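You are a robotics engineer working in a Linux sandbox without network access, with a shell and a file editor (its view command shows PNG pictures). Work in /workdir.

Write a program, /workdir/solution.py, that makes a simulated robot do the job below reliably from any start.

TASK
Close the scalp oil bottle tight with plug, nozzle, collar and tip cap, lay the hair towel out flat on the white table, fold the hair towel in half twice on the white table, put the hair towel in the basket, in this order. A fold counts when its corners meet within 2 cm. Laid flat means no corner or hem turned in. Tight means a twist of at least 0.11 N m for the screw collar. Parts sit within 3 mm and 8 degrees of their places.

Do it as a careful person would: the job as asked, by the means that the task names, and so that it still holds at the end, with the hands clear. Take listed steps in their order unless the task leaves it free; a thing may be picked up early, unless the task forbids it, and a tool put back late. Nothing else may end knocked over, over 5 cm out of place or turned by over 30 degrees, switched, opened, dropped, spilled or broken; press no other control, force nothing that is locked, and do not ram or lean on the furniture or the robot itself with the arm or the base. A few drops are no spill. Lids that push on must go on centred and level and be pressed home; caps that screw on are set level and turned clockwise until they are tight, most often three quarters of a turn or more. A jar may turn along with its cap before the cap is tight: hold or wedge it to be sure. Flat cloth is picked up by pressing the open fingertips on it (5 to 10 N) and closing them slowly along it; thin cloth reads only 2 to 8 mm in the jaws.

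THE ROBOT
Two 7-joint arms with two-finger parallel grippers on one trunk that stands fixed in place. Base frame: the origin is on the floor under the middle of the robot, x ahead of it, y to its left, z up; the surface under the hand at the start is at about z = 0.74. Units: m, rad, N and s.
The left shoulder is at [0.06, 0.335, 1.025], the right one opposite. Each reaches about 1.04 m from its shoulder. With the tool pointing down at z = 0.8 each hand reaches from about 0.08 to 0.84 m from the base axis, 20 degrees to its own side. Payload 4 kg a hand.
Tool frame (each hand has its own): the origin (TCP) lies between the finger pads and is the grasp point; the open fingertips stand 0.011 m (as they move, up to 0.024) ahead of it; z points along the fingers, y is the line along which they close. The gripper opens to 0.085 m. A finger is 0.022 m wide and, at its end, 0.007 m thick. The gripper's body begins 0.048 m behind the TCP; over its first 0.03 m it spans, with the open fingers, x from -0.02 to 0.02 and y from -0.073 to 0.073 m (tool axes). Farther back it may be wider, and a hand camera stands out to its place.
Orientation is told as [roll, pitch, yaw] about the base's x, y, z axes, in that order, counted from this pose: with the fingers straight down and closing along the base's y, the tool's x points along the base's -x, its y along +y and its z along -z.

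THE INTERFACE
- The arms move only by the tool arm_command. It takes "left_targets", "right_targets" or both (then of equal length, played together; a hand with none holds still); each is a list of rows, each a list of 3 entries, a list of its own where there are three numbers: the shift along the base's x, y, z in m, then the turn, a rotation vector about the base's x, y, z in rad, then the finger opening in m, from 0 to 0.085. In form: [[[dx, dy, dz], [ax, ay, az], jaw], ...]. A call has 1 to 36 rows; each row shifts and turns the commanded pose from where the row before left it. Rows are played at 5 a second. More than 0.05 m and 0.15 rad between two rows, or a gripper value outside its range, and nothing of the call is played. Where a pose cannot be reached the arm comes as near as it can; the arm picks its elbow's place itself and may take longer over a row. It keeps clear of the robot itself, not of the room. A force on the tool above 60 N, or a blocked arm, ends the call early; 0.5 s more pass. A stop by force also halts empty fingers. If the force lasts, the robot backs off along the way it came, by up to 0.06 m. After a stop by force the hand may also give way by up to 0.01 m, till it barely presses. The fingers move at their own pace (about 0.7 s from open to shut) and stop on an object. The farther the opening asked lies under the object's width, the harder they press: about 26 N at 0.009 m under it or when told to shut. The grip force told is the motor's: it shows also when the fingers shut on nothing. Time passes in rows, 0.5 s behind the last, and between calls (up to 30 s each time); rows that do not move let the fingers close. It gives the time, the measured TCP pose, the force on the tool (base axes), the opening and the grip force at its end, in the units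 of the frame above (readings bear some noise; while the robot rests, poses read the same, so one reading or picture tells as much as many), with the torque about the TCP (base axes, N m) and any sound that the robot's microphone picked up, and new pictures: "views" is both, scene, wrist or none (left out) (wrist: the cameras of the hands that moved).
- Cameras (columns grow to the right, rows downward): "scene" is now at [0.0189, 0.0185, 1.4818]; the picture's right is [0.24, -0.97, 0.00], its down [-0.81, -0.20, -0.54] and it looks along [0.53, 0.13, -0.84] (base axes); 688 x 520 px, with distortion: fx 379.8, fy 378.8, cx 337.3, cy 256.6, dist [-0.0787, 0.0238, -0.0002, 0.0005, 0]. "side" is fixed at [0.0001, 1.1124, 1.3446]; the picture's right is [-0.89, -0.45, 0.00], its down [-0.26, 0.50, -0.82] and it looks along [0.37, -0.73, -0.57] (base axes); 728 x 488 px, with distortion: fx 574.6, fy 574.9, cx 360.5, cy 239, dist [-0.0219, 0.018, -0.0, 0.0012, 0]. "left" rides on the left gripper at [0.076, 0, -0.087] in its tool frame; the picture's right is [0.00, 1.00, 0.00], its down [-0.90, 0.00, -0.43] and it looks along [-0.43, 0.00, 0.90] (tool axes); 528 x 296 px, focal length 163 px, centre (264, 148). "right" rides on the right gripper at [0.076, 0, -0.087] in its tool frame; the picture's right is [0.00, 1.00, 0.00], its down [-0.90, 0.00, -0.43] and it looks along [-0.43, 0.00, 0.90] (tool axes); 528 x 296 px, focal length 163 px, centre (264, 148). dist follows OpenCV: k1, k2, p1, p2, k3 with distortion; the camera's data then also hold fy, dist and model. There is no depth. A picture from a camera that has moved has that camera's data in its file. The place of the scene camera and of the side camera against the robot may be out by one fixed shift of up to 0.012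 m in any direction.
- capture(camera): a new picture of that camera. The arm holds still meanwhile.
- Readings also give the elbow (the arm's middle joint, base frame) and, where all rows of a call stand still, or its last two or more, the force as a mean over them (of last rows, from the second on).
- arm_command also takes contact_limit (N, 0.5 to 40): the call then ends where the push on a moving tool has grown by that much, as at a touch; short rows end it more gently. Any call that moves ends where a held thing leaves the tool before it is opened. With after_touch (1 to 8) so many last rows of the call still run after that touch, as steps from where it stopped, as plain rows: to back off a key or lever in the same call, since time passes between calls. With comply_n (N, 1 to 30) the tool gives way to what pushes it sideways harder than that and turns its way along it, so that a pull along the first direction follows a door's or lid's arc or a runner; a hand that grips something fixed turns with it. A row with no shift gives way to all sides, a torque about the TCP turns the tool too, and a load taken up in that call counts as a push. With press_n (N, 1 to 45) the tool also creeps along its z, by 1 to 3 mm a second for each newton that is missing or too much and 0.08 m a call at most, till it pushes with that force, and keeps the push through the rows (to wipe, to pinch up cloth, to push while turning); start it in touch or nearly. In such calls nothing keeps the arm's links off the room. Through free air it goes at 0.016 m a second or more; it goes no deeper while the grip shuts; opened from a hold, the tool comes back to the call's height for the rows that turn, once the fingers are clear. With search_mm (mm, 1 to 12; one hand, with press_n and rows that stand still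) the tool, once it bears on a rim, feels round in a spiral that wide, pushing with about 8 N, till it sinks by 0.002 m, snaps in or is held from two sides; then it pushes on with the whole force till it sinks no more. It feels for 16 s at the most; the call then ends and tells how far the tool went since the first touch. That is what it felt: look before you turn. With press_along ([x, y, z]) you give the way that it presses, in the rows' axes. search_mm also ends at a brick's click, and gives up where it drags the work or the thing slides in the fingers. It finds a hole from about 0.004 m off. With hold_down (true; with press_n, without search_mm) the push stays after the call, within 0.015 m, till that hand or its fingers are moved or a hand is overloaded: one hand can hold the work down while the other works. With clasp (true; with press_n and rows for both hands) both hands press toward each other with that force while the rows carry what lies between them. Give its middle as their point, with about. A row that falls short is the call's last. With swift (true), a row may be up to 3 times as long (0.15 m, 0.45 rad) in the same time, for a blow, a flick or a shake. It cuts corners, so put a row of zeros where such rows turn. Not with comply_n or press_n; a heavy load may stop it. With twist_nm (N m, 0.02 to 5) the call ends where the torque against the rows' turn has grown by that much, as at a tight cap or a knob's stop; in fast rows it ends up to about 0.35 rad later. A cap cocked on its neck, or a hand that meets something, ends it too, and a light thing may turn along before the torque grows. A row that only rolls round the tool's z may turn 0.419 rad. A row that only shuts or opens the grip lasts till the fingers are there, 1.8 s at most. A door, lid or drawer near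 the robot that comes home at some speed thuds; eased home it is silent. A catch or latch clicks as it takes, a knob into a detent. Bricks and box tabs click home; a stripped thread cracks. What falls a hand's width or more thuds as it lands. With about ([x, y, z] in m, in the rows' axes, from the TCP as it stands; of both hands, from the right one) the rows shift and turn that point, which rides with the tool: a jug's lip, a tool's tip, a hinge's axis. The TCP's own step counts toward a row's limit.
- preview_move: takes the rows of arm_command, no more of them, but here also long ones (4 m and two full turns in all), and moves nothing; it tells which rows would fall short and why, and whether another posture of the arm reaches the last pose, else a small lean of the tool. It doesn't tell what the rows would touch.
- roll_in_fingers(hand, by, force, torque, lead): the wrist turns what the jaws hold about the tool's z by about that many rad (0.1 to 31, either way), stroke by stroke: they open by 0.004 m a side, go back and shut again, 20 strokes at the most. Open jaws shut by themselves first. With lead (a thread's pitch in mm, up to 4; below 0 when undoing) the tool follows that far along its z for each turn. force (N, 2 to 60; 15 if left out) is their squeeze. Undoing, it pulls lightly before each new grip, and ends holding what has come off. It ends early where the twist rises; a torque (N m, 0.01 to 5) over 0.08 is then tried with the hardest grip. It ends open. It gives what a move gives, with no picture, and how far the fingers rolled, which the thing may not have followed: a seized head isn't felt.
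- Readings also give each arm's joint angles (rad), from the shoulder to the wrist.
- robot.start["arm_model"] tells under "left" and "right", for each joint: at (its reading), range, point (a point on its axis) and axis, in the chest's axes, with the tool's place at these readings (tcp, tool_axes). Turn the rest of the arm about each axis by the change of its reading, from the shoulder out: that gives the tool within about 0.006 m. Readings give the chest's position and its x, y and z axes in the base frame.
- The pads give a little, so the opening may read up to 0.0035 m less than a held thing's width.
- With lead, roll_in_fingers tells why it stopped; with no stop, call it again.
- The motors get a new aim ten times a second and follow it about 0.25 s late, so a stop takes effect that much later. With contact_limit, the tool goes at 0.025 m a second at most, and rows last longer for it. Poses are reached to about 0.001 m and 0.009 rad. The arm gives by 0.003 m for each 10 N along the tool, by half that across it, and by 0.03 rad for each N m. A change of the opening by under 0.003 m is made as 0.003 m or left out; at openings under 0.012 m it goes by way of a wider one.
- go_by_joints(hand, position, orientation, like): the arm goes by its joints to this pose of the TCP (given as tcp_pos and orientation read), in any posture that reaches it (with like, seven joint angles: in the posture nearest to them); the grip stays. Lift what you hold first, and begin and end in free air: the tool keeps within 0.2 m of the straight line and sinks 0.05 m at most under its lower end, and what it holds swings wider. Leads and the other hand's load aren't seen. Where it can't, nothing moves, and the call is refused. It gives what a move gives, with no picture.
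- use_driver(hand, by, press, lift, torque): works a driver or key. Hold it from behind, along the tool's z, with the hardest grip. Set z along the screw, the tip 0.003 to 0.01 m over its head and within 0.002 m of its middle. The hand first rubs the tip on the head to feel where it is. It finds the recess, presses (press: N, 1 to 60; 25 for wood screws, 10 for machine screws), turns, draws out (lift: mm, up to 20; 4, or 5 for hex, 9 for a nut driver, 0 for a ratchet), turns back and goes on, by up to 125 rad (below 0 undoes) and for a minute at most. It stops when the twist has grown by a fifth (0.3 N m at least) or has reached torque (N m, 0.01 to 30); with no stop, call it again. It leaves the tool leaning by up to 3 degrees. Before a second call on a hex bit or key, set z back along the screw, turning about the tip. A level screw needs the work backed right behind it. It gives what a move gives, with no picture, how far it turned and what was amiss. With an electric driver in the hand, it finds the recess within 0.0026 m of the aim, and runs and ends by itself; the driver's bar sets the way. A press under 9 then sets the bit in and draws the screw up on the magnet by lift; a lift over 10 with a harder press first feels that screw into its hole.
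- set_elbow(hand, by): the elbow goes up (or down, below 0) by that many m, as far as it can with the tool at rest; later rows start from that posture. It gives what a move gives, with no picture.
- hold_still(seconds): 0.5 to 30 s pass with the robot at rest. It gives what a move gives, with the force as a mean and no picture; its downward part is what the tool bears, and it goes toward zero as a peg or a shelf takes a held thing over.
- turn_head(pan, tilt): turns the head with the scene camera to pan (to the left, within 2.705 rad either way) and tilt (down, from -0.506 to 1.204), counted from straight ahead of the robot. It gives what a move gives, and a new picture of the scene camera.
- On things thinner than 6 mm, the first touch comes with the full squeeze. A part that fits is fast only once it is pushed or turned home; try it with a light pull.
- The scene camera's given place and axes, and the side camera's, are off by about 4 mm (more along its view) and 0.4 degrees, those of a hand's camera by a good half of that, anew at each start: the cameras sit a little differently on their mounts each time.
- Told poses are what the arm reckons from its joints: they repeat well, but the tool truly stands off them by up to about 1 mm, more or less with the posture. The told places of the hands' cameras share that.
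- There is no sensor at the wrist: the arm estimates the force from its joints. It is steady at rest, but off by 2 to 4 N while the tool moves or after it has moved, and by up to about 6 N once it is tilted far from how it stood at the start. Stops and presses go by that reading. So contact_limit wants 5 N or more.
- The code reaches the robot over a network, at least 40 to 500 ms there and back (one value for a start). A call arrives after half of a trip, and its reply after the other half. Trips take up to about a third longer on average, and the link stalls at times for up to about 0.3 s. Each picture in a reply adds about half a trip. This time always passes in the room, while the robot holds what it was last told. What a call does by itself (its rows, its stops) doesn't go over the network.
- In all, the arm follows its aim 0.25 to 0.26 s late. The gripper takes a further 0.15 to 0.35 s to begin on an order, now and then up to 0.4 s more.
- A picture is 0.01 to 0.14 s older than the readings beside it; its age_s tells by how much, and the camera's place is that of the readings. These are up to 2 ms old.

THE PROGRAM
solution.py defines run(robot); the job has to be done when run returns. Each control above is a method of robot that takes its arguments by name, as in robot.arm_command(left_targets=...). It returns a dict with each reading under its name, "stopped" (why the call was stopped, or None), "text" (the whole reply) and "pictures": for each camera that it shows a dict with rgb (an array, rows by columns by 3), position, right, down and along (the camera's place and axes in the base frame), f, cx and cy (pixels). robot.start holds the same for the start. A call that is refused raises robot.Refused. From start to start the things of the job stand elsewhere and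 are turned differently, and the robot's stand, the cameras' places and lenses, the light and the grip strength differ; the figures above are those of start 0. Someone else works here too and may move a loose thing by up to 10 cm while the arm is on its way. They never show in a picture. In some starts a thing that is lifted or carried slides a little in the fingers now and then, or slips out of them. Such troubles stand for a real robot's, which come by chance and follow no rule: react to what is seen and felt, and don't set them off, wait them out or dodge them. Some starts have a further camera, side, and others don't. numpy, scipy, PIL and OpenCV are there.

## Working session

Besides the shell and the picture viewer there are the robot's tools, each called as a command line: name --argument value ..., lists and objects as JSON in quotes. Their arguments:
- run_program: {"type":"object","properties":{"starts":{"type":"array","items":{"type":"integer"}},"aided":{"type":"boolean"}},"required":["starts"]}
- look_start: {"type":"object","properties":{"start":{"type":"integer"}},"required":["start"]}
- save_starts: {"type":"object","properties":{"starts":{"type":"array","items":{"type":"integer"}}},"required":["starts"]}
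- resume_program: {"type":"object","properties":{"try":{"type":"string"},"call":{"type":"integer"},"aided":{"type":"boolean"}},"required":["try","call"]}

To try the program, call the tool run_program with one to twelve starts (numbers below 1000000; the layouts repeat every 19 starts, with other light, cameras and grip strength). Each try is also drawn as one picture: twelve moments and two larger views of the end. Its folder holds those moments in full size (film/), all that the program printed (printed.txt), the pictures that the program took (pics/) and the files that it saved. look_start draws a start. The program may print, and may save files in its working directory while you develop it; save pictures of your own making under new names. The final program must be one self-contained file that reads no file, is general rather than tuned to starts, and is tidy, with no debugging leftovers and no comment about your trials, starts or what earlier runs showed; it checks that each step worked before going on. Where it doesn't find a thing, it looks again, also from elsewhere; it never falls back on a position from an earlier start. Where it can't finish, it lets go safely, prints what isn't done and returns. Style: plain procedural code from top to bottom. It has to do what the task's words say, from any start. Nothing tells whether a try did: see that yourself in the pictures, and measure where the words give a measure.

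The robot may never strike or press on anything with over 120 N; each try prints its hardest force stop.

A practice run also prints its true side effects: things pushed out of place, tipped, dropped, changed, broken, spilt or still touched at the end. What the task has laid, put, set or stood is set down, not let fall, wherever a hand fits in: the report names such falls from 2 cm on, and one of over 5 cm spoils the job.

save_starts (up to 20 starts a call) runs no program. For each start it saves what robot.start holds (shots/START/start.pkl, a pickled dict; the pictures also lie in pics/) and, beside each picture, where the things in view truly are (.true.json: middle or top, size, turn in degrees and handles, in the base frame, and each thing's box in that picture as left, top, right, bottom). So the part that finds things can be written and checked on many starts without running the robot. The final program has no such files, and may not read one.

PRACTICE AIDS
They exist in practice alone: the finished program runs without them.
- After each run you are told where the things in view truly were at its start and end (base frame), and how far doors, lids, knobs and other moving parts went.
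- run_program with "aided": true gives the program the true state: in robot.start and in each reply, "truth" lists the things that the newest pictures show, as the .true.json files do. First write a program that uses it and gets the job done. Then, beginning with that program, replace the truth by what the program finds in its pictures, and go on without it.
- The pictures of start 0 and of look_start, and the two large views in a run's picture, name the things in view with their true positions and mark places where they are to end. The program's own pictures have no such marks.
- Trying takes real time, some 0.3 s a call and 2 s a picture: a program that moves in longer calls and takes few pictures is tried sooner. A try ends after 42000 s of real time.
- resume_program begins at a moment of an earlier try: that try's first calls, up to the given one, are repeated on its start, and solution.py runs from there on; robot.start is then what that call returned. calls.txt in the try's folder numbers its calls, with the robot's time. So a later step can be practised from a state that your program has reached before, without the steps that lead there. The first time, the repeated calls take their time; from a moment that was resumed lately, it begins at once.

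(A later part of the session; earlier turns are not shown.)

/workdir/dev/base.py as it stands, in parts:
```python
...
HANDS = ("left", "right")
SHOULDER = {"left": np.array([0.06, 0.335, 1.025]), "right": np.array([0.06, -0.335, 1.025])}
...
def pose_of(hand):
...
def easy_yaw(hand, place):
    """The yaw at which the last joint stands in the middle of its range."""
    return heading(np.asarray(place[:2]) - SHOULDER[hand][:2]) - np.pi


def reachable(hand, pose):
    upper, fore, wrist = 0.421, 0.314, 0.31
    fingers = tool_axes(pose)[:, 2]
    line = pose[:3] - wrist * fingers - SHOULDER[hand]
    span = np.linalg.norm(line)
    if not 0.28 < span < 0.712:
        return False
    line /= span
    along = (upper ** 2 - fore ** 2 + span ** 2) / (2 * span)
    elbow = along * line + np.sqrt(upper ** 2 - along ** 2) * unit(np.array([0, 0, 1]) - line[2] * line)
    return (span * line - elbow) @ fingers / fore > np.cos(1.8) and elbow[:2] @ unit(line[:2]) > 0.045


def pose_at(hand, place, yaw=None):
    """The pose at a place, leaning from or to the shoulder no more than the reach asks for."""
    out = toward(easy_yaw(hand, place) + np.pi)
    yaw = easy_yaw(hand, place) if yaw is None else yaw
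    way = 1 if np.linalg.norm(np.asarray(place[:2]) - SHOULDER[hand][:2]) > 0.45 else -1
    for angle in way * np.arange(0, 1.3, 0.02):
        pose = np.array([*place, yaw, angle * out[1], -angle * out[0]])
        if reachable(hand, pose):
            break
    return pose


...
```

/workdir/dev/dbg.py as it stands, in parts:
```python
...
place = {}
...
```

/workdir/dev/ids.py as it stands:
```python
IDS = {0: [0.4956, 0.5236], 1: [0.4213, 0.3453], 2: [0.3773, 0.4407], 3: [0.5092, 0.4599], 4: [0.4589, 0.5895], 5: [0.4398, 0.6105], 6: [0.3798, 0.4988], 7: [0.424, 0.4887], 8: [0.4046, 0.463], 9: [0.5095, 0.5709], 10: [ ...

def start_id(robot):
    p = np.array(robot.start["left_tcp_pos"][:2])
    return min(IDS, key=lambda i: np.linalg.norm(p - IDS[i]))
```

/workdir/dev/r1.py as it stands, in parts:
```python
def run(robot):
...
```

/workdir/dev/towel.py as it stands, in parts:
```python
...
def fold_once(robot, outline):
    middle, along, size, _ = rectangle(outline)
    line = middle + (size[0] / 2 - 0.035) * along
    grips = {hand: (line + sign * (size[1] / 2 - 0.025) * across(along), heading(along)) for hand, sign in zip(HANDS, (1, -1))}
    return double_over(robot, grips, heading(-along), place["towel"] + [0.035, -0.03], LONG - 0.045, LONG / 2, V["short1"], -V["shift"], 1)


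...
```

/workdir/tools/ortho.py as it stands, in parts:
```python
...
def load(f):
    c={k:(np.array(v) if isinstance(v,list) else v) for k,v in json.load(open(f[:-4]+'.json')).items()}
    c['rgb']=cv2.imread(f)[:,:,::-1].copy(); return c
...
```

```bash
cd /workdir && sed -i 's/place\["towel"\] + \[0.035, -0.03\]/place["towel"] + [0.035, -0.02]/' dev/towel.py && cat dev/base.py dev/ids.py dev/see.py dev/dbg.py dev/towel.py dev/r1.py > solution.py && cat > tools/mock.py <<'E'
import sys,os,glob,pickle,json
os.makedirs('/tmp/mock',exist_ok=True); os.chdir('/tmp/mock')
exec(open('/workdir/solution.py').read())
sys.path.insert(0,'/workdir/tools'); from ortho import load
class Mock:
    class Refused(Exception): pass
    def __init__(s,start,pics):
        s.start=pickle.load(open(f'/workdir/shots/{start}/start.pkl','rb'))
        s.start['truth']=json.load(open(f'/workdir/shots/{start}/pics/000_scene.true.json'))['things']
        s.r={k:v for k,v in s.start.items() if k!='pictures'}; s.pics=pics; s.n=0; s.worst=0
    def arm_command(s,views=None,**k):
        for h in HANDS:
            rows=k.get(h+'_targets')
            if not rows: continue
            p=np.array(s.r[h+'_tcp_pos'],float); R=Rotation.from_euler('xyz',s.r[h+'_orientation'])
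            j=list(s.r[h+'_joint angles']); y0=pose_of(h)[3]-easy_yaw(h,p)
            for d,a,jaw in rows:
                assert np.linalg.norm(d)<=.05 and np.linalg.norm(a)<=.15,(d,a)
                e=easy_yaw(h,p); p=p+d; R=Rotation.from_rotvec(a)*R; y0+=a[2]-(easy_yaw(h,p)-e)
                s.worst=max(s.worst,abs(y0))
            j[6]=y0*(-1 if h=='left' else 1); j[1]=.4; j[2]=0
            s.r.update({h+'_tcp_pos':p.tolist(),h+'_orientation':R.as_euler('xyz').tolist(),h+'_width':max(jaw,.008),h+'_joint angles':j})
        s.r['clock']=round(s.r['clock']+.2*len(next(v for kk,v in k.items() if kk.endswith('targets')))+.8,1); s.r['stopped']=None; s.r['text']=''
        out=dict(s.r)
        if views=='wrist': out['pictures']={'left':load(s.pics[min(s.n,len(s.pics)-1)])}; s.n+=1
        return out
    def go_by_joints(s,**k): raise s.Refused('mock')
run_,start=sys.argv[1],int(sys.argv[2])
pics=sorted(glob.glob(f'/workdir/runs/{run_}_start{start}/pics/*_left.png'))[2:]
if len(sys.argv)>3: pics=[pics[int(i)] for i in sys.argv[3].split(',')]
m=Mock(start,pics); run(m); print('worst wrist',m.worst,m.r['clock'])
E
python3 tools/mock.py 027 0 0,1,2,3,5,6,7,8 && cut -c1-230 /tmp/mock/log.txt | grep -v "^   \|pinched" | sed 's/, \[[-0-9., ]*\])/)/g'
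```

```text
worst wrist 2.734994106965119 273.6
START 0 {'actions': 7, 'short1': 0.05, 'shift': 0.0, 'fold2': 'lay', 'short2': 0.075, 'off2': 0.012, 'nose': 0.022, 'high': 0.84}
flat? [0.218 0.122] 0.0378 0.0447
ACTION tip
carry  [([0.417, 0.197, 0.82, -4.202, 0.0, -0.0], 0.008)]
carry  [([0.325, -0.032, 1.28, -5.695, -0.211, -0.152], 0.008)]
carry  [([0.757, 0.257, 0.775, -5.695, -0.0, -0.0], 0.008)]
flat? [0.446 0.13 ] 0.065 0.1052
ACTION diagonal
carry  [([0.748, 0.25, 0.82, -2.939, 0.0, 0.0], 0.008), ([0.378, 0.037, 0.82, -2.975, 0.0, -0.0], 0.008)]
carry  [([0.591, 0.484, 1.03, -2.818, 0.0, 0.0], 0.008), ([0.25, 0.229, 1.03, -2.853, 0.0, -0.0], 0.008)]
taut 0.426 0.496 [0.0, 0.0, 0.0] [0.0, 0.0, 0.0] 
carry  [([0.764, 0.277, 0.775, -2.818, 0.0, 0.0], 0.008), ([0.376, -0.013, 0.775, -2.853, 0.0, -0.0], 0.008)]
flat? [0.385 0.154] 0.0772 0.0831
ACTION drag 0.1 [1.74, 0.5]
carry  [([0.387, 0.196, 0.82, -1.566, -0.0, 0.0], 0.008), ([0.381, -0.006, 0.82, -2.356, 0.0, -0.0], 0.008)]
carry  [([0.784, 0.233, 1.185, -1.571, -0.078, -0.554], 0.008), ([0.776, 0.031, 1.185, -2.362, 0.337, -0.659], 0.008)]
taut 0.201 0.251 [0.0, 0.0, 0.0] [0.0, 0.0, 0.0] 
carry  [([0.375, 0.252, 0.78, -1.571, -0.0, -0.0], 0.008), ([0.365, 0.012, 0.78, -2.362, 0.0, -0.0], 0.008)]
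flat? [0.417 0.24 ] 0.0408 0.0335
ACTION drag 0.08 [1.43, 0.73]
carry  [([0.366, 0.24, 0.82, -1.541, -0.0, -0.0], 0.008), ([0.364, 0.032, 0.82, -2.313, 0.0, -0.0], 0.008)]
carry  [([0.784, 0.236, 1.185, -1.571, -0.076, -0.555], 0.008), ([0.776, 0.028, 1.185, -2.342, 0.335, -0.66], 0.008)]
taut 0.208 0.258 [0.0, 0.0, 0.0] [0.0, 0.0, 0.0] 
carry  [([0.375, 0.255, 0.78, -1.571, -0.0, -0.0], 0.008), ([0.365, 0.009, 0.78, -2.342, 0.0, -0.0], 0.008)]
flat? [0.437 0.288] 0.023 0.0081
ACTION hemfar 0.009 [1.7, 1.71]
carry  [([0.725, 0.245, 0.82, -1.574, -0.0, -0.0], 0.008), ([0.724, 0.009, 0.82, -1.574, 0.074, -0.142], 0.008)]
carry  [([0.32, 0.25, 1.185, -1.571, 0.398, 1.217], 0.008), ([0.32, 0.014, 1.185, -1.571, 0.0, -0.0], 0.008)]
carry  [([0.76, 0.25, 0.775, -1.571, 0.0, 0.0], 0.008), ([0.76, 0.014, 0.775, -1.571, 0.107, -0.215], 0.008)]
flat? [0.441 0.293] 0.0044 0.0068
FLAT 182.6
carry  [([0.739, 0.248, 0.82, -1.574, 0.0, 0.0], 0.008), ([0.738, 0.005, 0.82, -1.574, 0.081, -0.161], 0.008)]
carry  [([0.655, 0.234, 1.185, -1.571, -0.037, -0.217], 0.008), ([0.655, -0.01, 1.185, -1.571, 0.202, -0.368], 0.008)]
carry  [([0.443, 0.234, 0.915, -1.571, -0.0, -0.0], 0.008), ([0.443, -0.01, 0.915, -1.571, 0.0, -0.0], 0.008)]
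AIM [0.5293 0.2453] -0.872
carry  [([0.622, 0.323, 0.785, -2.443, -0.0, -0.0], 0.008), ([0.436, 0.167, 0.785, -2.443, -0.0, -0.0], 0.008)]
FOLD1 217.4
carry  [([0.555, 0.238, 0.82, -3.136, -0.0, 0.0], 0.008), ([0.385, 0.238, 0.82, 0.006, 0.0, 0.0], 0.008)]
carry  [([0.58, 0.297, 1.04, -3.142, -0.0, 0.0], 0.008), ([0.41, 0.297, 1.04, 0.0, 0.245, -0.136], 0.008)]
carry  [([0.58, 0.129, 0.842, -3.142, -0.0, 0.0], 0.008), ([0.41, 0.129, 0.842, 0.0, 0.0, -0.0], 0.008)]
AIM [0.495 0.161] 0
carry  [([0.58, 0.161, 0.805, -3.142, -0.0, 0.0], 0.008), ([0.41, 0.161, 0.805, 0.0, 0.0, -0.0], 0.008)]
FOLD2 250.4
clamped t 259.6 r 1 r [0.479, 0.135, 0.786, -3.058, 0.777, 0.065] F [0.0, 0.0, 0.0] w 0.008 0.0 
in basket t 267.6 r 1 r [0.495, -0.248, 0.8, -3.142, 0.78, -0.0] F [0.0, 0.0, 0.0] w 0.008 0.0 
left basket t 271.6 r 1 r [0.495, -0.288, 0.93, -3.142, 0.78, -0.0] F [0.0, 0.0, 0.0] w 0.045 0.0 
STOWED 271.6
```

```bash
cd /workdir && for s in 0 1 3; do grep -A14 "hemfar" runs/027_start$s/log.txt | grep "^carry" | cut -c1-330; done; python3 - <<'E'
import json
L=json.load(open('/workdir/tools/layouts.json'))
print(type(L)); 
import glob
for s in range(19):
    t=json.load(open(f'/workdir/shots/{s}/pics/000_scene.true.json'))['things']
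    print(s,[ (x['top'][:2]) for x in t if x['name']=='white table'],end=';')
E
```

```text
carry [([0.61, 0.26, 1.0, -1.58, -0.0, 0.01], 0.0044, [0.3, 0.6, 0.4, 1.1, -0.2, 1.4, -1.5]), ([0.61, 0.01, 1.0, -1.57, 0.0, -0.01], 0.0044, [0.6, 0.9, 0.3, 0.6, -0.2, 1.7, 1.1])]
carry [([0.32, 0.15, 1.19, -2.3, 0.0, -0.0], 0.007, [0.6, 0.0, -0.0, 1.4, 0.0, 1.7, -1.5]), ([0.32, -0.08, 1.19, -3.99, -0.0, 0.0], 0.0032, [1.1, 0.1, 0.5, 1.3, -0.1, 1.8, -1.5])]
carry [([0.76, 0.14, 0.78, -2.29, -0.01, -0.05], 0.007, [0.3, 1.3, 0.1, 0.5, -0.1, 1.3, -1.1]), ([0.76, -0.08, 0.78, -3.98, 0.04, -0.14], 0.0032, [0.5, 1.2, 0.4, 0.6, -0.4, 1.2, -1.0])]
carry stopped in row 3 (right hand): the held thing left the tool; the commanded pose is now the measured one [([0.68, 0.23, 0.83, -2.25, 0.01, 0.01], 0.0065, [0.3, 1.0, 0.2, 1.1, -0.2, 1.2, -0.9]), ([0.69, -0.01, 0.83, -3.95, 0.01, -0.05], 0.0003, [0.7, 1.2, 1.0, 0.6, -0.9, 1.5, -1.0])]
carry [([0.76, 0.2, 0.77, -2.31, -0.0, -0.02], 0.0065, [0.2, 1.3, 0.2, 0.5, -0.2, 1.3, -1.0]), ([0.76, -0.03, 0.77, -4.0, 0.08, -0.16], 0.0003, [0.6, 1.3, 0.9, 0.6, -0.9, 1.3, -1.0])]
<class 'dict'>
0 [[0.665, 0.172]];1 [[0.665, 0.072]];2 [[0.615, 0.222]];3 [[0.665, 0.122]];4 [[0.665, 0.222]];5 [[0.715, 0.272]];6 [[0.665, 0.172]];7 [[0.615, 0.172]];8 [[0.665, 0.122]];9 [[0.665, 0.122]];10 [[0.665, 0.222]];11 [[0.665, 0.072]];12 [[0.665, 0.122]];13 [[0.665, 0.222]];14 [[0.765, 0.222]];15 [];16 [[0.665, 0.172]];17 [[0.765, 0.222]];18 [[0.665, 0.122]];
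```

```bash
cd /workdir && sed -i 's/ and elbow\[:2\] @ unit(line\[:2\]) > 0.045//' dev/base.py && sed -i 's/for angle in way \* np.arange(0, 1.3, 0.02):/for angle in way * np.arange(0, 1.6, 0.02):/' dev/base.py && cat dev/base.py dev/ids.py dev/see.py dev/dbg.py dev/towel.py dev/r1.py > solution.py && for s in 7 17; do python3 tools/mock.py 027 $s 0,1,2,3 ; cut -c1-230 /tmp/mock/log.txt | grep -v "^   \|pinched" | sed 's/, \[[-0-9., ]*\])/)/g' | head -18; done; python3 - <<'E'
exec(open('/workdir/dev/base.py').read())
for h,p in [('left',(.27,.3,1.185)),('left',(.25,.33,.78)),('right',(.2,.25,1.03)),('left',(.275,.05,1.28)),('right',(.27,0.05,1.185)),('right',(.88,0.08,1.185)),('right',(.86,0.1,.775))]:
    print(h,p,pose_at(h,p).round(2))
E
```

```text
worst wrist 2.742051253257362 243.4
START 7 {'actions': 7, 'short1': 0.06, 'shift': 0.015, 'fold2': 'lay', 'short2': 0.06, 'off2': 0.012, 'nose': 0.022, 'high': 0.88}
flat? [0.21  0.112] 0.0437 0.0428
ACTION tip
carry  [([0.368, 0.194, 0.82, -4.165, 0.0, 0.0], 0.008)]
carry  [([0.275, -0.032, 1.28, -5.695, 1.364, 0.798], 0.008)]
carry  [([0.707, 0.257, 0.775, -5.695, 0.0, 0.0], 0.008)]
flat? [0.442 0.113] 0.0935 0.1258
ACTION diagonal
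carry  [([0.688, 0.245, 0.82, -2.496, -0.0, -0.0], 0.008), ([0.343, 0.001, 0.82, -2.682, 0.0, 0.0], 0.008)]
carry  [([0.545, 0.476, 1.03, -2.512, -0.0, -0.0], 0.008), ([0.196, 0.238, 1.03, -2.698, 0.0, 0.0], 0.008)]
taut 0.423 0.493 [0.0, 0.0, 0.0] [0.0, 0.0, 0.0] 
carry  [([0.719, 0.267, 0.775, -2.512, -0.0, -0.0], 0.008), ([0.321, -0.003, 0.775, -2.698, 0.0, 0.0], 0.008)]
flat? [0.363 0.189] 0.1049 0.1096
ACTION drag 0.079 [1.69, 0.73]
carry  [([0.344, 0.202, 0.82, -1.578, -0.0, -0.0], 0.008), ([0.331, 0.002, 0.82, -2.228, 0.0, 0.0], 0.008)]
carry  [([0.736, 0.232, 1.185, -1.571, -0.066, -0.435], 0.008), ([0.724, 0.032, 1.185, -2.221, 0.3, -0.543], 0.008)]
taut 0.2 0.25 [0.0, 0.0, 0.0] [0.0, 0.0, 0.0] 
carry  [([0.327, 0.251, 0.78, -1.571, -0.0, -0.0], 0.008), ([0.313, 0.013, 0.78, -2.221, 0.0, -0.0], 0.008)]
worst wrist 2.7509107857290296 233.8
START 17 {'actions': 7, 'short1': 0.06, 'shift': 0.009, 'fold2': 'crease', 'short2': 0.06, 'off2': 0.012, 'nose': 0.022, 'high': 0.88}
flat? [0.208 0.107] 0.0447 0.0394
ACTION tip
carry  [([0.522, 0.241, 0.82, -4.112, -0.0, 0.0], 0.008)]
carry  [([0.425, 0.018, 1.28, -5.695, -0.184, -0.211], 0.008)]
carry  [([0.857, 0.307, 0.775, -5.695, -0.011, -0.3], 0.008)]
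flat? [0.364 0.135] 0.1157 0.0932
ACTION diagonal
carry  [([0.855, 0.304, 0.82, -2.426, -0.012, -0.3], 0.008), ([0.493, 0.071, 0.82, -2.678, 0.0, 0.0], 0.008)]
carry  [([0.7, 0.526, 1.03, -2.412, 0.029, -0.096], 0.008), ([0.341, 0.288, 1.03, -2.664, 0.128, -0.058], 0.008)]
taut 0.431 0.501 [0.0, 0.0, 0.0] [0.0, 0.0, 0.0] 
carry  [([0.874, 0.317, 0.775, -2.412, -0.008, -0.34], 0.008), ([0.466, 0.047, 0.775, -2.664, 0.0, -0.0], 0.008)]
flat? [0.43  0.175] 0.0674 0.0941
ACTION drag 0.099 [1.7, 1.0]
carry  [([0.465, 0.25, 0.82, -1.45, -0.0, -0.0], 0.008), ([0.48, 0.07, 0.82, -2.276, 0.0, -0.0], 0.008)]
carry  [([0.883, 0.272, 1.185, -1.571, -0.061, -0.798], 0.008), ([0.877, 0.092, 1.185, -2.396, 0.509, -0.975], 0.008)]
taut 0.181 0.231 [0.0, 0.0, 0.0] [0.0, 0.0, 0.0] 
carry  [([0.474, 0.291, 0.78, -1.571, -0.0, -0.0], 0.008), ([0.466, 0.073, 0.78, -2.396, 0.0, -0.0], 0.008)]
left (0.27, 0.3, 1.185) [ 0.27  0.3   1.18 -3.31  0.    0.  ]
left (0.25, 0.33, 0.78) [ 0.25  0.33  0.78 -3.17  0.01  0.28]
right (0.2, 0.25, 1.03) [ 0.2   0.25  1.03 -1.81  0.   -0.  ]
left (0.275, 0.05, 1.28) [ 0.28  0.05  1.28 -4.07  1.26  0.95]
right (0.27, 0.05, 1.185) [ 0.27  0.05  1.18 -2.07 -0.    0.  ]
right (0.88, 0.08, 1.185) [ 0.88  0.08  1.18 -2.67  0.5  -0.98]
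right (0.86, 0.1, 0.775) [ 0.86  0.1   0.78 -2.64  0.33 -0.61]
```

```bash
cd /workdir && python3 - <<'E'
s=open('dev/base.py').read()
s=s.replace("way = 1 if np.linalg.norm(np.asarray(place[:2]) - SHOULDER[hand][:2]) > 0.45 else -1","way = 1 if np.linalg.norm(np.add(place, [0, 0, 0.31]) - SHOULDER[hand]) > 0.28 else -1")
open('dev/base.py','w').write(s)
E
cat dev/base.py dev/ids.py dev/see.py dev/dbg.py dev/towel.py dev/r1.py > solution.py && for s in 7; do python3 tools/mock.py 027 $s 0,1,2,3 ; cut -c1-230 /tmp/mock/log.txt | grep -v "^   \|pinched" | sed 's/, \[[-0-9., ]*\])/)/g' | head -7; done
```

```text
worst wrist 2.742051253257362 243.0
START 7 {'actions': 7, 'short1': 0.06, 'shift': 0.015, 'fold2': 'lay', 'short2': 0.06, 'off2': 0.012, 'nose': 0.022, 'high': 0.88}
flat? [0.21  0.112] 0.0437 0.0428
ACTION tip
carry  [([0.368, 0.194, 0.82, -4.165, 0.0, 0.0], 0.008)]
carry  [([0.275, -0.032, 1.28, -5.695, -0.207, -0.121], 0.008)]
carry  [([0.707, 0.257, 0.775, -5.695, -0.0, -0.0], 0.008)]
flat? [0.442 0.113] 0.0935 0.1258
```

run_program --starts '[0,1,2,3,4,5,6,7,10,14,15,17]' --aided true

```text
start 0: the program ran to its end; ended at 273 s after 79 calls; force stops 0; side effects: none; picture: runs/028_start0/film.png
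truly, at the start (base frame, m): scalp oil bottle middle [0.564, 0.478, 0.794], turned -93.0 degrees; nozzle middle [0.492, 0.452, 0.763], turned -93.0 degrees; drip plug middle [0.496, 0.51, 0.753], turned -93.0 degrees; screw collar middle [0.431, 0.457, 0.753], turned -93.0 degrees; tip cap middle [0.436, 0.513, 0.752], turned -93.0 degrees; hair towel middle [0.529, 0.164, 0.766], its own corners [[0.596, 0.236, 0.743], [0.527, 0.178, 0.743], [0.398, 0.239, 0.743], [0.573, 0.116, 0.783]], 20% lying open; white table top [0.665, 0.172, 0.74], turned 90.0 degrees; towel basket top [0.495, -0.188, 0.744], turned -90.0 degrees; small yellow tray middle [0.504, 0.481, 0.745], turned -93.0 degrees; yellow t-shirt middle [0.722, 0.433, 0.772], its own corners (two of the hem, then the upper outer ends) [[0.801, 0.437, 0.741], [0.729, 0.429, 0.741], [0.673, 0.531, 0.741], [0.777, 0.356, 0.741]], the middle of its top edge [0.638, 0.456, 0.745], 21% lying open; basket middle [0.495, -0.188, 0.762], turned -90.0 degrees
truly, at the end (base frame, m): scalp oil bottle middle [0.564, 0.478, 0.794], turned -93.0 degrees; nozzle middle [0.492, 0.452, 0.763], turned -93.0 degrees; drip plug middle [0.496, 0.51, 0.753], turned -93.0 degrees; screw collar middle [0.431, 0.457, 0.753], turned -93.0 degrees; tip cap middle [0.436, 0.513, 0.752], turned -93.0 degrees; hair towel middle [0.541, 0.135, 0.745], its own corners [[0.416, -0.012, 0.743], [0.382, 0.276, 0.743], [0.722, 0.284, 0.743], [0.721, -0.01, 0.743]], 84% lying open; white table top [0.665, 0.172, 0.74], turned 90.0 degrees; towel basket top [0.495, -0.188, 0.744], turned -90.0 degrees; basket middle [0.495, -0.188, 0.762], turned -90.0 degrees; small yellow tray middle [0.504, 0.481, 0.745], turned -93.0 degrees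; yellow t-shirt middle [0.722, 0.433, 0.772], its own corners (two of the hem, then the upper outer ends) [[0.801, 0.437, 0.741], [0.729, 0.429, 0.741], [0.673, 0.531, 0.741], [0.777, 0.356, 0.741]], the middle of its top edge [0.638, 0.456, 0.745], 21% lying open; mini blender base middle [0.739, -0.103, 0.782], turned -90.0 degrees

start 1: the program ran to its end; ended at 321 s after 80 calls; force stops 0; side effects: none; picture: runs/028_start1/film.png
truly, at the start (base frame, m): scalp oil bottle middle [0.496, 0.366, 0.794], turned -94.0 degrees; nozzle middle [0.424, 0.341, 0.763], turned -94.0 degrees; drip plug middle [0.428, 0.399, 0.753], turned -94.0 degrees; screw collar middle [0.362, 0.348, 0.753], turned -94.0 degrees; tip cap middle [0.368, 0.403, 0.752], turned -94.0 degrees; hair towel middle [0.529, 0.064, 0.766], its own corners [[0.596, 0.136, 0.743], [0.527, 0.078, 0.743], [0.398, 0.139, 0.743], [0.573, 0.016, 0.783]], 20% lying open; white table top [0.665, 0.072, 0.74], turned 90.0 degrees; towel basket top [0.495, -0.288, 0.744], turned -90.0 degrees; small yellow tray middle [0.436, 0.371, 0.745], turned -94.0 degrees; basket middle [0.495, -0.288, 0.762], turned -90.0 degrees
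truly, at the end (base frame, m): scalp oil bottle middle [0.496, 0.366, 0.794], turned -94.0 degrees; nozzle middle [0.424, 0.341, 0.763], turned -94.0 degrees; drip plug middle [0.428, 0.399, 0.753], turned -94.0 degrees; screw collar middle [0.362, 0.348, 0.753], turned -94.0 degrees; tip cap middle [0.368, 0.403, 0.752], turned -94.0 degrees; hair towel middle [0.543, 0.022, 0.744], its own corners [[0.345, -0.118, 0.743], [0.324, 0.174, 0.744], [0.742, 0.159, 0.743], [0.716, -0.136, 0.743]], 93% lying open; white table top [0.665, 0.072, 0.74], turned 90.0 degrees; towel basket top [0.495, -0.288, 0.744], turned -90.0 degrees; small yellow tray middle [0.436, 0.371, 0.745], turned -94.0 degrees; basket middle [0.495, -0.288, 0.762], turned -90.0 degrees; yellow t-shirt middle [0.722, 0.333, 0.772], its own corners (two of the hem, then the upper outer ends) [[0.801, 0.337, 0.741], [0.729, 0.329, 0.741], [0.673, 0.431, 0.741], [0.777, 0.256, 0.741]], the middle of its top edge [0.638, 0.356, 0.745], 21% lying open; mini blender base middle [0.739, -0.203, 0.782], turned -90.0 degrees

start 2: the program ran to its end; ended at 270 s after 79 calls; force stops 0; side effects: none; picture: runs/028_start2/film.png
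truly, at the start (base frame, m): scalp oil bottle middle [0.469, 0.514, 0.794], turned -94.0 degrees; nozzle middle [0.397, 0.489, 0.763], turned -94.0 degrees; drip plug middle [0.401, 0.547, 0.753], turned -94.0 degrees; screw collar middle [0.336, 0.495, 0.753], turned -94.0 degrees; tip cap middle [0.341, 0.551, 0.752], turned -94.0 degrees; hair towel middle [0.479, 0.214, 0.766], its own corners [[0.546, 0.286, 0.743], [0.477, 0.228, 0.743], [0.348, 0.289, 0.743], [0.523, 0.166, 0.783]], 20% lying open; white table top [0.615, 0.222, 0.74], turned 90.0 degrees; towel basket top [0.445, -0.138, 0.744], turned -90.0 degrees; basket middle [0.445, -0.138, 0.762], turned -90.0 degrees; small yellow tray middle [0.409, 0.518, 0.745], turned -94.0 degrees
truly, at the end (base frame, m): scalp oil bottle middle [0.469, 0.514, 0.794], turned -94.0 degrees; nozzle middle [0.397, 0.489, 0.763], turned -94.0 degrees; drip plug middle [0.401, 0.547, 0.753], turned -94.0 degrees; screw collar middle [0.336, 0.495, 0.753], turned -94.0 degrees; tip cap middle [0.341, 0.551, 0.752], turned -94.0 degrees; hair towel middle [0.519, 0.199, 0.75], its own corners [[0.301, 0.029, 0.765], [0.37, 0.284, 0.745], [0.754, 0.348, 0.757], [0.526, 0.311, 0.751]], 43% lying open; white table top [0.615, 0.222, 0.74], turned 90.0 degrees; towel basket top [0.445, -0.138, 0.744], turned -90.0 degrees; yellow t-shirt middle [0.672, 0.482, 0.771], its own corners (two of the hem, then the upper outer ends) [[0.751, 0.487, 0.741], [0.679, 0.479, 0.741], [0.623, 0.581, 0.741], [0.727, 0.406, 0.741]], the middle of its top edge [0.588, 0.506, 0.745], 21% lying open; leaflet middle [0.874, 0.462, 0.873], turned -90.0 degrees; basket middle [0.445, -0.138, 0.762], turned -90.0 degrees; leaflet middle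 [0.874, -0.018, 0.873], turned -90.0 degrees; mini blender base middle [0.689, -0.053, 0.782], turned -90.0 degrees; small yellow tray middle [0.409, 0.518, 0.745], turned -94.0 degrees

start 3: the program ran to its end; ended at 273 s after 79 calls; force stops 0; side effects: none; picture: runs/028_start3/film.png
truly, at the start (base frame, m): scalp oil bottle middle [0.544, 0.415, 0.794], turned -101.0 degrees; nozzle middle [0.47, 0.398, 0.763], turned -101.0 degrees; drip plug middle [0.48, 0.455, 0.753], turned -101.0 degrees; screw collar middle [0.409, 0.412, 0.753], turned -101.0 degrees; tip cap middle [0.421, 0.466, 0.752], turned -101.0 degrees; hair towel middle [0.529, 0.114, 0.766], its own corners [[0.596, 0.186, 0.743], [0.527, 0.128, 0.743], [0.398, 0.189, 0.743], [0.573, 0.066, 0.783]], 20% lying open; white table top [0.665, 0.122, 0.74], turned 90.0 degrees; towel basket top [0.495, -0.238, 0.744], turned -90.0 degrees; small yellow tray middle [0.485, 0.426, 0.745], turned -101.0 degrees; yellow t-shirt middle [0.722, 0.383, 0.772], its own corners (two of the hem, then the upper outer ends) [[0.801, 0.388, 0.741], [0.729, 0.379, 0.741], [0.673, 0.481, 0.741], [0.777, 0.306, 0.741]], the middle of its top edge [0.638, 0.406, 0.745], 21% lying open; basket middle [0.495, -0.238, 0.762], turned -90.0 degrees
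truly, at the end (base frame, m): scalp oil bottle middle [0.544, 0.415, 0.794], turned -101.0 degrees; nozzle middle [0.47, 0.398, 0.763], turned -101.0 degrees; drip plug middle [0.48, 0.455, 0.753], turned -101.0 degrees; screw collar middle [0.409, 0.412, 0.753], turned -101.0 degrees; tip cap middle [0.421, 0.466, 0.752], turned -101.0 degrees; hair towel middle [0.613, 0.093, 0.744], its own corners [[0.421, -0.045, 0.743], [0.442, 0.249, 0.743], [0.774, 0.237, 0.743], [0.757, -0.058, 0.751]], 86% lying open; white table top [0.665, 0.122, 0.74], turned 90.0 degrees; towel basket top [0.495, -0.238, 0.744], turned -90.0 degrees; mini blender base middle [0.739, -0.153, 0.782], turned -90.0 degrees; leaflet middle [0.924, -0.118, 0.873], turned -90.0 degrees; yellow t-shirt middle [0.722, 0.381, 0.77], its own corners (two of the hem, then the upper outer ends) [[0.801, 0.387, 0.741], [0.729, 0.379, 0.741], [0.673, 0.481, 0.741], [0.777, 0.306, 0.741]], the middle of its top edge [0.638, 0.406, 0.745], 20% lying open; leaflet middle [0.924, 0.362, 0.873], turned -90.0 degrees; basket middle [0.495, -0.238, 0.762], turned -90.0 degrees; small yellow tray middle [0.485, 0.426, 0.745], turned -101.0 degrees

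start 4: the program ran to its end; ended at 276 s after 80 calls; force stops 0; side effects: none; picture: runs/028_start4/film.png
truly, at the start (base frame, m): scalp oil bottle middle [0.519, 0.526, 0.794], turned -94.0 degrees; nozzle middle [0.446, 0.501, 0.763], turned -94.0 degrees; drip plug middle [0.451, 0.559, 0.753], turned -94.0 degrees; screw collar middle [0.385, 0.508, 0.753], turned -94.0 degrees; tip cap middle [0.391, 0.564, 0.752], turned -94.0 degrees; hair towel middle [0.529, 0.214, 0.766], its own corners [[0.596, 0.286, 0.743], [0.527, 0.228, 0.743], [0.398, 0.289, 0.743], [0.573, 0.166, 0.783]], 20% lying open; white table top [0.665, 0.222, 0.74], turned 90.0 degrees; towel basket top [0.495, -0.138, 0.744], turned -90.0 degrees; basket middle [0.495, -0.138, 0.762], turned -90.0 degrees; small yellow tray middle [0.459, 0.53, 0.745], turned -94.0 degrees; yellow t-shirt middle [0.722, 0.483, 0.772], its own corners (two of the hem, then the upper outer ends) [[0.801, 0.487, 0.741], [0.729, 0.479, 0.741], [0.673, 0.581, 0.741], [0.777, 0.406, 0.741]], the middle of its top edge [0.638, 0.506, 0.745], 21% lying open
truly, at the end (base frame, m): scalp oil bottle middle [0.519, 0.526, 0.794], turned -94.0 degrees; nozzle middle [0.446, 0.501, 0.763], turned -94.0 degrees; drip plug middle [0.451, 0.559, 0.753], turned -94.0 degrees; screw collar middle [0.385, 0.508, 0.753], turned -94.0 degrees; tip cap middle [0.391, 0.564, 0.752], turned -94.0 degrees; hair towel middle [0.547, 0.173, 0.744], its own corners [[0.346, 0.035, 0.744], [0.356, 0.325, 0.744], [0.783, 0.305, 0.743], [0.759, 0.009, 0.743]], 95% lying open; white table top [0.665, 0.222, 0.74], turned 90.0 degrees; towel basket top [0.495, -0.138, 0.744], turned -90.0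 degrees; basket middle [0.495, -0.138, 0.762], turned -90.0 degrees; small yellow tray middle [0.459, 0.53, 0.745], turned -94.0 degrees; yellow t-shirt middle [0.722, 0.483, 0.772], its own corners (two of the hem, then the upper outer ends) [[0.801, 0.487, 0.741], [0.729, 0.479, 0.741], [0.673, 0.581, 0.741], [0.777, 0.406, 0.741]], the middle of its top edge [0.638, 0.506, 0.745], 21% lying open; mini blender base middle [0.739, -0.053, 0.782], turned -90.0 degrees

start 5: the program ran to its end; ended at 195 s after 55 calls; force stops 0; side effects: none; picture: runs/028_start5/film.png
truly, at the start (base frame, m): scalp oil bottle middle [0.56, 0.626, 0.794], turned -64.0 degrees; nozzle middle [0.51, 0.569, 0.763], turned -64.0 degrees; drip plug middle [0.485, 0.621, 0.753], turned -64.0 degrees; screw collar middle [0.453, 0.544, 0.753], turned -64.0 degrees; tip cap middle [0.431, 0.595, 0.752], turned -64.0 degrees; hair towel middle [0.579, 0.264, 0.766], its own corners [[0.646, 0.336, 0.743], [0.577, 0.278, 0.743], [0.448, 0.339, 0.743], [0.623, 0.216, 0.783]], 20% lying open; white table top [0.715, 0.272, 0.74], turned 90.0 degrees; towel basket top [0.545, -0.088, 0.744], turned -90.0 degrees; small yellow tray middle [0.506, 0.6, 0.745], turned -64.0 degrees; basket middle [0.545, -0.088, 0.762], turned -90.0 degrees; yellow t-shirt middle [0.772, 0.533, 0.772], its own corners (two of the hem, then the upper outer ends) [[0.851, 0.538, 0.741], [0.779, 0.529, 0.741], [0.723, 0.631, 0.741], [0.827, 0.456, 0.741]], the middle of its top edge [0.688, 0.556, 0.745], 21% lying open
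truly, at the end (base frame, m): scalp oil bottle middle [0.56, 0.626, 0.794], turned -64.0 degrees; nozzle middle [0.51, 0.569, 0.763], turned -64.0 degrees; drip plug middle [0.485, 0.621, 0.753], turned -64.0 degrees; screw collar middle [0.453, 0.544, 0.753], turned -64.0 degrees; tip cap middle [0.431, 0.595, 0.752], turned -64.0 degrees; hair towel middle [0.605, 0.275, 0.747], its own corners [[0.391, 0.157, 0.743], [0.427, 0.369, 0.745], [0.861, 0.351, 0.743], [0.619, 0.417, 0.751]], 55% lying open; white table top [0.715, 0.272, 0.74], turned 90.0 degrees; towel basket top [0.545, -0.088, 0.744], turned -90.0 degrees; yellow t-shirt middle [0.772, 0.533, 0.772], its own corners (two of the hem, then the upper outer ends) [[0.851, 0.538, 0.741], [0.779, 0.529, 0.741], [0.723, 0.631, 0.741], [0.827, 0.456, 0.741]], the middle of its top edge [0.688, 0.556, 0.745], 21% lying open; leaflet middle [0.974, 0.512, 0.873], turned -90.0 degrees; small yellow tray middle [0.506, 0.6, 0.745], turned -64.0 degrees; leaflet middle [0.974, 0.032, 0.873], turned -90.0 degrees; mini blender base middle [0.789, -0.003, 0.782], turned -90.0 degrees

start 6: the program ran to its end; ended at 274 s after 79 calls; force stops 0; side effects: none; picture: runs/028_start6/film.png
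truly, at the start (base frame, m): scalp oil bottle middle [0.557, 0.481, 0.794], turned -91.0 degrees; nozzle middle [0.487, 0.452, 0.763], turned -91.0 degrees; drip plug middle [0.488, 0.51, 0.753], turned -91.0 degrees; screw collar middle [0.425, 0.455, 0.753], turned -91.0 degrees; tip cap middle [0.428, 0.511, 0.752], turned -91.0 degrees; hair towel middle [0.529, 0.164, 0.766], its own corners [[0.596, 0.236, 0.743], [0.527, 0.178, 0.743], [0.398, 0.239, 0.743], [0.573, 0.116, 0.783]], 20% lying open; white table top [0.665, 0.172, 0.74], turned 90.0 degrees; towel basket top [0.495, -0.188, 0.744], turned -90.0 degrees; basket middle [0.495, -0.188, 0.762], turned -90.0 degrees; small yellow tray middle [0.497, 0.482, 0.745], turned -91.0 degrees
truly, at the end (base frame, m): scalp oil bottle middle [0.557, 0.481, 0.794], turned -91.0 degrees; nozzle middle [0.487, 0.452, 0.763], turned -91.0 degrees; drip plug middle [0.488, 0.51, 0.753], turned -91.0 degrees; screw collar middle [0.425, 0.455, 0.753], turned -91.0 degrees; tip cap middle [0.428, 0.511, 0.752], turned -91.0 degrees; hair towel middle [0.555, 0.128, 0.745], its own corners [[0.36, -0.014, 0.743], [0.38, 0.267, 0.743], [0.741, 0.274, 0.743], [0.738, -0.021, 0.743]], 88% lying open; white table top [0.665, 0.172, 0.74], turned 90.0 degrees; towel basket top [0.495, -0.188, 0.744], turned -90.0 degrees; basket middle [0.495, -0.188, 0.762], turned -90.0 degrees; small yellow tray middle [0.497, 0.482, 0.745], turned -91.0 degrees; yellow t-shirt middle [0.722, 0.433, 0.772], its own corners (two of the hem, then the upper outer ends) [[0.801, 0.438, 0.741], [0.729, 0.429, 0.741], [0.673, 0.531, 0.741], [0.777, 0.356, 0.741]], the middle of its top edge [0.638, 0.456, 0.745], 21% lying open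; mini blender base middle [0.739, -0.103, 0.782], turned -90.0 degrees

start 7: the program ran to its end; ended at 272 s after 82 calls; force stops 0; side effects: none; picture: runs/028_start7/film.png
truly, at the start (base frame, m): scalp oil bottle middle [0.492, 0.481, 0.794], turned -86.0 degrees; nozzle middle [0.424, 0.446, 0.763], turned -86.0 degrees; drip plug middle [0.42, 0.503, 0.753], turned -86.0 degrees; screw collar middle [0.362, 0.443, 0.753], turned -86.0 degrees; tip cap middle [0.36, 0.499, 0.752], turned -86.0 degrees; hair towel middle [0.479, 0.164, 0.766], its own corners [[0.546, 0.236, 0.743], [0.477, 0.178, 0.743], [0.348, 0.239, 0.743], [0.523, 0.116, 0.783]], 20% lying open; white table top [0.615, 0.172, 0.74], turned 90.0 degrees; towel basket top [0.445, -0.188, 0.744], turned -90.0 degrees; small yellow tray middle [0.432, 0.476, 0.745], turned -86.0 degrees; yellow t-shirt middle [0.672, 0.433, 0.772], its own corners (two of the hem, then the upper outer ends) [[0.751, 0.437, 0.741], [0.679, 0.429, 0.741], [0.623, 0.531, 0.741], [0.727, 0.356, 0.741]], the middle of its top edge [0.588, 0.456, 0.745], 21% lying open; basket middle [0.445, -0.188, 0.762], turned -90.0 degrees
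truly, at the end (base frame, m): scalp oil bottle middle [0.492, 0.481, 0.794], turned -86.0 degrees; nozzle middle [0.424, 0.446, 0.763], turned -86.0 degrees; drip plug middle [0.42, 0.503, 0.753], turned -86.0 degrees; screw collar middle [0.362, 0.443, 0.753], turned -86.0 degrees; tip cap middle [0.36, 0.499, 0.752], turned -86.0 degrees; hair towel middle [0.392, 0.145, 0.751], its own corners [[0.272, -0.006, 0.763], [0.299, 0.258, 0.743], [0.552, 0.306, 0.743], [0.511, 0.081, 0.743]], 59% lying open; white table top [0.615, 0.172, 0.74], turned 90.0 degrees; towel basket top [0.445, -0.188, 0.744], turned -90.0 degrees; basket middle [0.445, -0.188, 0.762], turned -90.0 degrees; small yellow tray middle [0.432, 0.476, 0.745], turned -86.0 degrees; yellow t-shirt middle [0.672, 0.433, 0.772], its own corners (two of the hem, then the upper outer ends) [[0.751, 0.437, 0.741], [0.679, 0.429, 0.741], [0.623, 0.531, 0.741], [0.727, 0.356, 0.741]], the middle of its top edge [0.588, 0.456, 0.745], 21% lying open; mini blender base middle [0.689, -0.103, 0.782], turned -90.0 degrees

start 10: the program ran to its end; ended at 257 s after 79 calls; force stops 0; side effects: none; picture: runs/028_start10/film.png
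truly, at the start (base frame, m): scalp oil bottle middle [0.5, 0.528, 0.794], turned -98.0 degrees; nozzle middle [0.427, 0.508, 0.763], turned -98.0 degrees; drip plug middle [0.435, 0.565, 0.753], turned -98.0 degrees; screw collar middle [0.366, 0.518, 0.753], turned -98.0 degrees; tip cap middle [0.375, 0.574, 0.752], turned -98.0 degrees; hair towel middle [0.529, 0.214, 0.766], its own corners [[0.596, 0.286, 0.743], [0.527, 0.228, 0.743], [0.398, 0.289, 0.743], [0.573, 0.166, 0.783]], 20% lying open; white table top [0.665, 0.222, 0.74], turned 90.0 degrees; towel basket top [0.495, -0.138, 0.744], turned -90.0 degrees; basket middle [0.495, -0.138, 0.762], turned -90.0 degrees
truly, at the end (base frame, m): scalp oil bottle middle [0.5, 0.528, 0.794], turned -98.0 degrees; nozzle middle [0.427, 0.508, 0.763], turned -98.0 degrees; drip plug middle [0.435, 0.565, 0.753], turned -98.0 degrees; screw collar middle [0.366, 0.518, 0.753], turned -98.0 degrees; tip cap middle [0.375, 0.574, 0.752], turned -98.0 degrees; hair towel middle [0.539, 0.18, 0.75], its own corners [[0.315, 0.019, 0.756], [0.387, 0.268, 0.747], [0.778, 0.318, 0.745], [0.554, 0.29, 0.747]], 42% lying open; white table top [0.665, 0.222, 0.74], turned 90.0 degrees; towel basket top [0.495, -0.138, 0.744], turned -90.0 degrees; yellow t-shirt middle [0.722, 0.483, 0.772], its own corners (two of the hem, then the upper outer ends) [[0.801, 0.487, 0.741], [0.729, 0.479, 0.741], [0.673, 0.581, 0.741], [0.777, 0.406, 0.741]], the middle of its top edge [0.638, 0.506, 0.745], 21% lying open; leaflet middle [0.924, 0.462, 0.873], turned -90.0 degrees; basket middle [0.495, -0.138, 0.762], turned -90.0 degrees; leaflet middle [0.924, -0.018, 0.873], turned -90.0 degrees; mini blender base middle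 [0.739, -0.053, 0.782], turned -90.0 degrees; small yellow tray middle [0.441, 0.536, 0.745], turned -98.0 degrees

start 14: the program ran to its end; ended at 265 s after 76 calls; force stops 0; side effects: none; picture: runs/028_start14/film.png
truly, at the start (base frame, m): scalp oil bottle middle [0.64, 0.533, 0.794], turned -86.0 degrees; nozzle middle [0.572, 0.497, 0.763], turned -86.0 degrees; drip plug middle [0.568, 0.555, 0.753], turned -86.0 degrees; screw collar middle [0.51, 0.495, 0.753], turned -86.0 degrees; tip cap middle [0.508, 0.551, 0.752], turned -86.0 degrees; hair towel middle [0.629, 0.214, 0.766], its own corners [[0.696, 0.286, 0.743], [0.627, 0.228, 0.743], [0.498, 0.289, 0.743], [0.673, 0.166, 0.783]], 20% lying open; white table top [0.765, 0.222, 0.74], turned 90.0 degrees; towel basket top [0.595, -0.138, 0.744], turned -90.0 degrees; small yellow tray middle [0.58, 0.528, 0.745], turned -86.0 degrees; basket middle [0.595, -0.138, 0.762], turned -90.0 degrees
truly, at the end (base frame, m): scalp oil bottle middle [0.64, 0.533, 0.794], turned -86.0 degrees; nozzle middle [0.572, 0.497, 0.763], turned -86.0 degrees; drip plug middle [0.568, 0.555, 0.753], turned -86.0 degrees; screw collar middle [0.51, 0.495, 0.753], turned -86.0 degrees; tip cap middle [0.508, 0.551, 0.752], turned -86.0 degrees; hair towel middle [0.648, 0.168, 0.745], its own corners [[0.434, 0.064, 0.743], [0.502, 0.324, 0.743], [0.842, 0.303, 0.743], [0.819, 0.007, 0.743]], 87% lying open; white table top [0.765, 0.222, 0.74], turned 90.0 degrees; towel basket top [0.595, -0.138, 0.744], turned -90.0 degrees; basket middle [0.595, -0.138, 0.762], turned -90.0 degrees; small yellow tray middle [0.58, 0.528, 0.745], turned -86.0 degrees; yellow t-shirt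 middle [0.822, 0.483, 0.772], its own corners (two of the hem, then the upper outer ends) [[0.901, 0.487, 0.741], [0.829, 0.479, 0.741], [0.773, 0.581, 0.741], [0.877, 0.406, 0.741]], the middle of its top edge [0.738, 0.506, 0.745], 21% lying open; mini blender base middle [0.839, -0.053, 0.782], turned -90.0 degrees

start 15: the program ran to its end; ended at 260 s after 78 calls; force stops 0; side effects: none; picture: runs/028_start15/film.png
truly, at the start (base frame, m): scalp oil bottle middle [0.548, 0.555, 0.794], turned -101.0 degrees; nozzle middle [0.474, 0.54, 0.763], turned -101.0 degrees; drip plug middle [0.485, 0.597, 0.753], turned -101.0 degrees; screw collar middle [0.413, 0.554, 0.753], turned -101.0 degrees; tip cap middle [0.427, 0.609, 0.752], turned -101.0 degrees; hair towel middle [0.529, 0.264, 0.766], its own corners [[0.596, 0.336, 0.743], [0.527, 0.278, 0.743], [0.398, 0.339, 0.743], [0.573, 0.216, 0.783]], 20% lying open; towel basket top [0.495, -0.088, 0.744], turned -90.0 degrees; small yellow tray middle [0.49, 0.567, 0.745], turned -101.0 degrees; basket middle [0.495, -0.088, 0.762], turned -90.0 degrees
truly, at the end (base frame, m): scalp oil bottle middle [0.548, 0.555, 0.794], turned -101.0 degrees; nozzle middle [0.474, 0.54, 0.763], turned -101.0 degrees; drip plug middle [0.485, 0.597, 0.753], turned -101.0 degrees; screw collar middle [0.413, 0.554, 0.753], turned -101.0 degrees; tip cap middle [0.427, 0.609, 0.752], turned -101.0 degrees; hair towel middle [0.514, 0.238, 0.747], its own corners [[0.343, 0.085, 0.754], [0.293, 0.344, 0.744], [0.743, 0.358, 0.743], [0.649, 0.174, 0.75]], 75% lying open; white table top [0.665, 0.272, 0.74], turned 90.0 degrees; towel basket top [0.495, -0.088, 0.744], turned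 -90.0 degrees; basket middle [0.495, -0.088, 0.762], turned -90.0 degrees; small yellow tray middle [0.49, 0.567, 0.745], turned -101.0 degrees; yellow t-shirt middle [0.722, 0.533, 0.772], its own corners (two of the hem, then the upper outer ends) [[0.801, 0.537, 0.741], [0.729, 0.529, 0.741], [0.673, 0.631, 0.741], [0.777, 0.456, 0.741]], the middle of its top edge [0.638, 0.556, 0.745], 21% lying open; mini blender base middle [0.739, -0.003, 0.782], turned -90.0 degrees

start 17: the program ran to its end; ended at 258 s after 75 calls; force stops 0; side effects: none; picture: runs/028_start17/film.png
truly, at the start (base frame, m): scalp oil bottle middle [0.614, 0.529, 0.794], turned -92.0 degrees; nozzle middle [0.543, 0.501, 0.763], turned -92.0 degrees; drip plug middle [0.544, 0.559, 0.753], turned -92.0 degrees; screw collar middle [0.481, 0.505, 0.753], turned -92.0 degrees; tip cap middle [0.484, 0.561, 0.752], turned -92.0 degrees; hair towel middle [0.629, 0.214, 0.766], its own corners [[0.696, 0.286, 0.743], [0.627, 0.228, 0.743], [0.498, 0.289, 0.743], [0.673, 0.166, 0.783]], 20% lying open; white table top [0.765, 0.222, 0.74], turned 90.0 degrees; towel basket top [0.595, -0.138, 0.744], turned -90.0 degrees; small yellow tray middle [0.554, 0.531, 0.745], turned -92.0 degrees; basket middle [0.595, -0.138, 0.762], turned -90.0 degrees; yellow t-shirt middle [0.822, 0.483, 0.772], its own corners (two of the hem, then the upper outer ends) [[0.901, 0.487, 0.741], [0.829, 0.479, 0.741], [0.773, 0.581, 0.741], [0.877, 0.406, 0.741]], the middle of its top edge [0.738, 0.506, 0.745], 21% lying open
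truly, at the end (base frame, m): scalp oil bottle middle [0.614, 0.529, 0.794], turned -92.0 degrees; nozzle middle [0.543, 0.501, 0.763], turned -92.0 degrees; drip plug middle [0.544, 0.559, 0.753], turned -92.0 degrees; screw collar middle [0.481, 0.505, 0.753], turned -92.0 degrees; tip cap middle [0.484, 0.561, 0.752], turned -92.0 degrees; hair towel middle [0.586, 0.165, 0.749], its own corners [[0.83, 0.25, 0.743], [0.71, 0.191, 0.743], [0.451, 0.029, 0.744], [0.437, 0.31, 0.749]], 63% lying open; white table top [0.765, 0.222, 0.74], turned 90.0 degrees; towel basket top [0.595, -0.138, 0.744], turned -90.0 degrees; basket middle [0.595, -0.138, 0.762], turned -90.0 degrees; small yellow tray middle [0.554, 0.531, 0.745], turned -92.0 degrees; yellow t-shirt middle [0.822, 0.482, 0.771], its own corners (two of the hem, then the upper outer ends) [[0.901, 0.487, 0.741], [0.829, 0.479, 0.741], [0.773, 0.581, 0.741], [0.877, 0.406, 0.741]], the middle of its top edge [0.738, 0.506, 0.745], 21% lying open; mini blender base middle [0.839, -0.053, 0.782], turned -90.0 degrees
```

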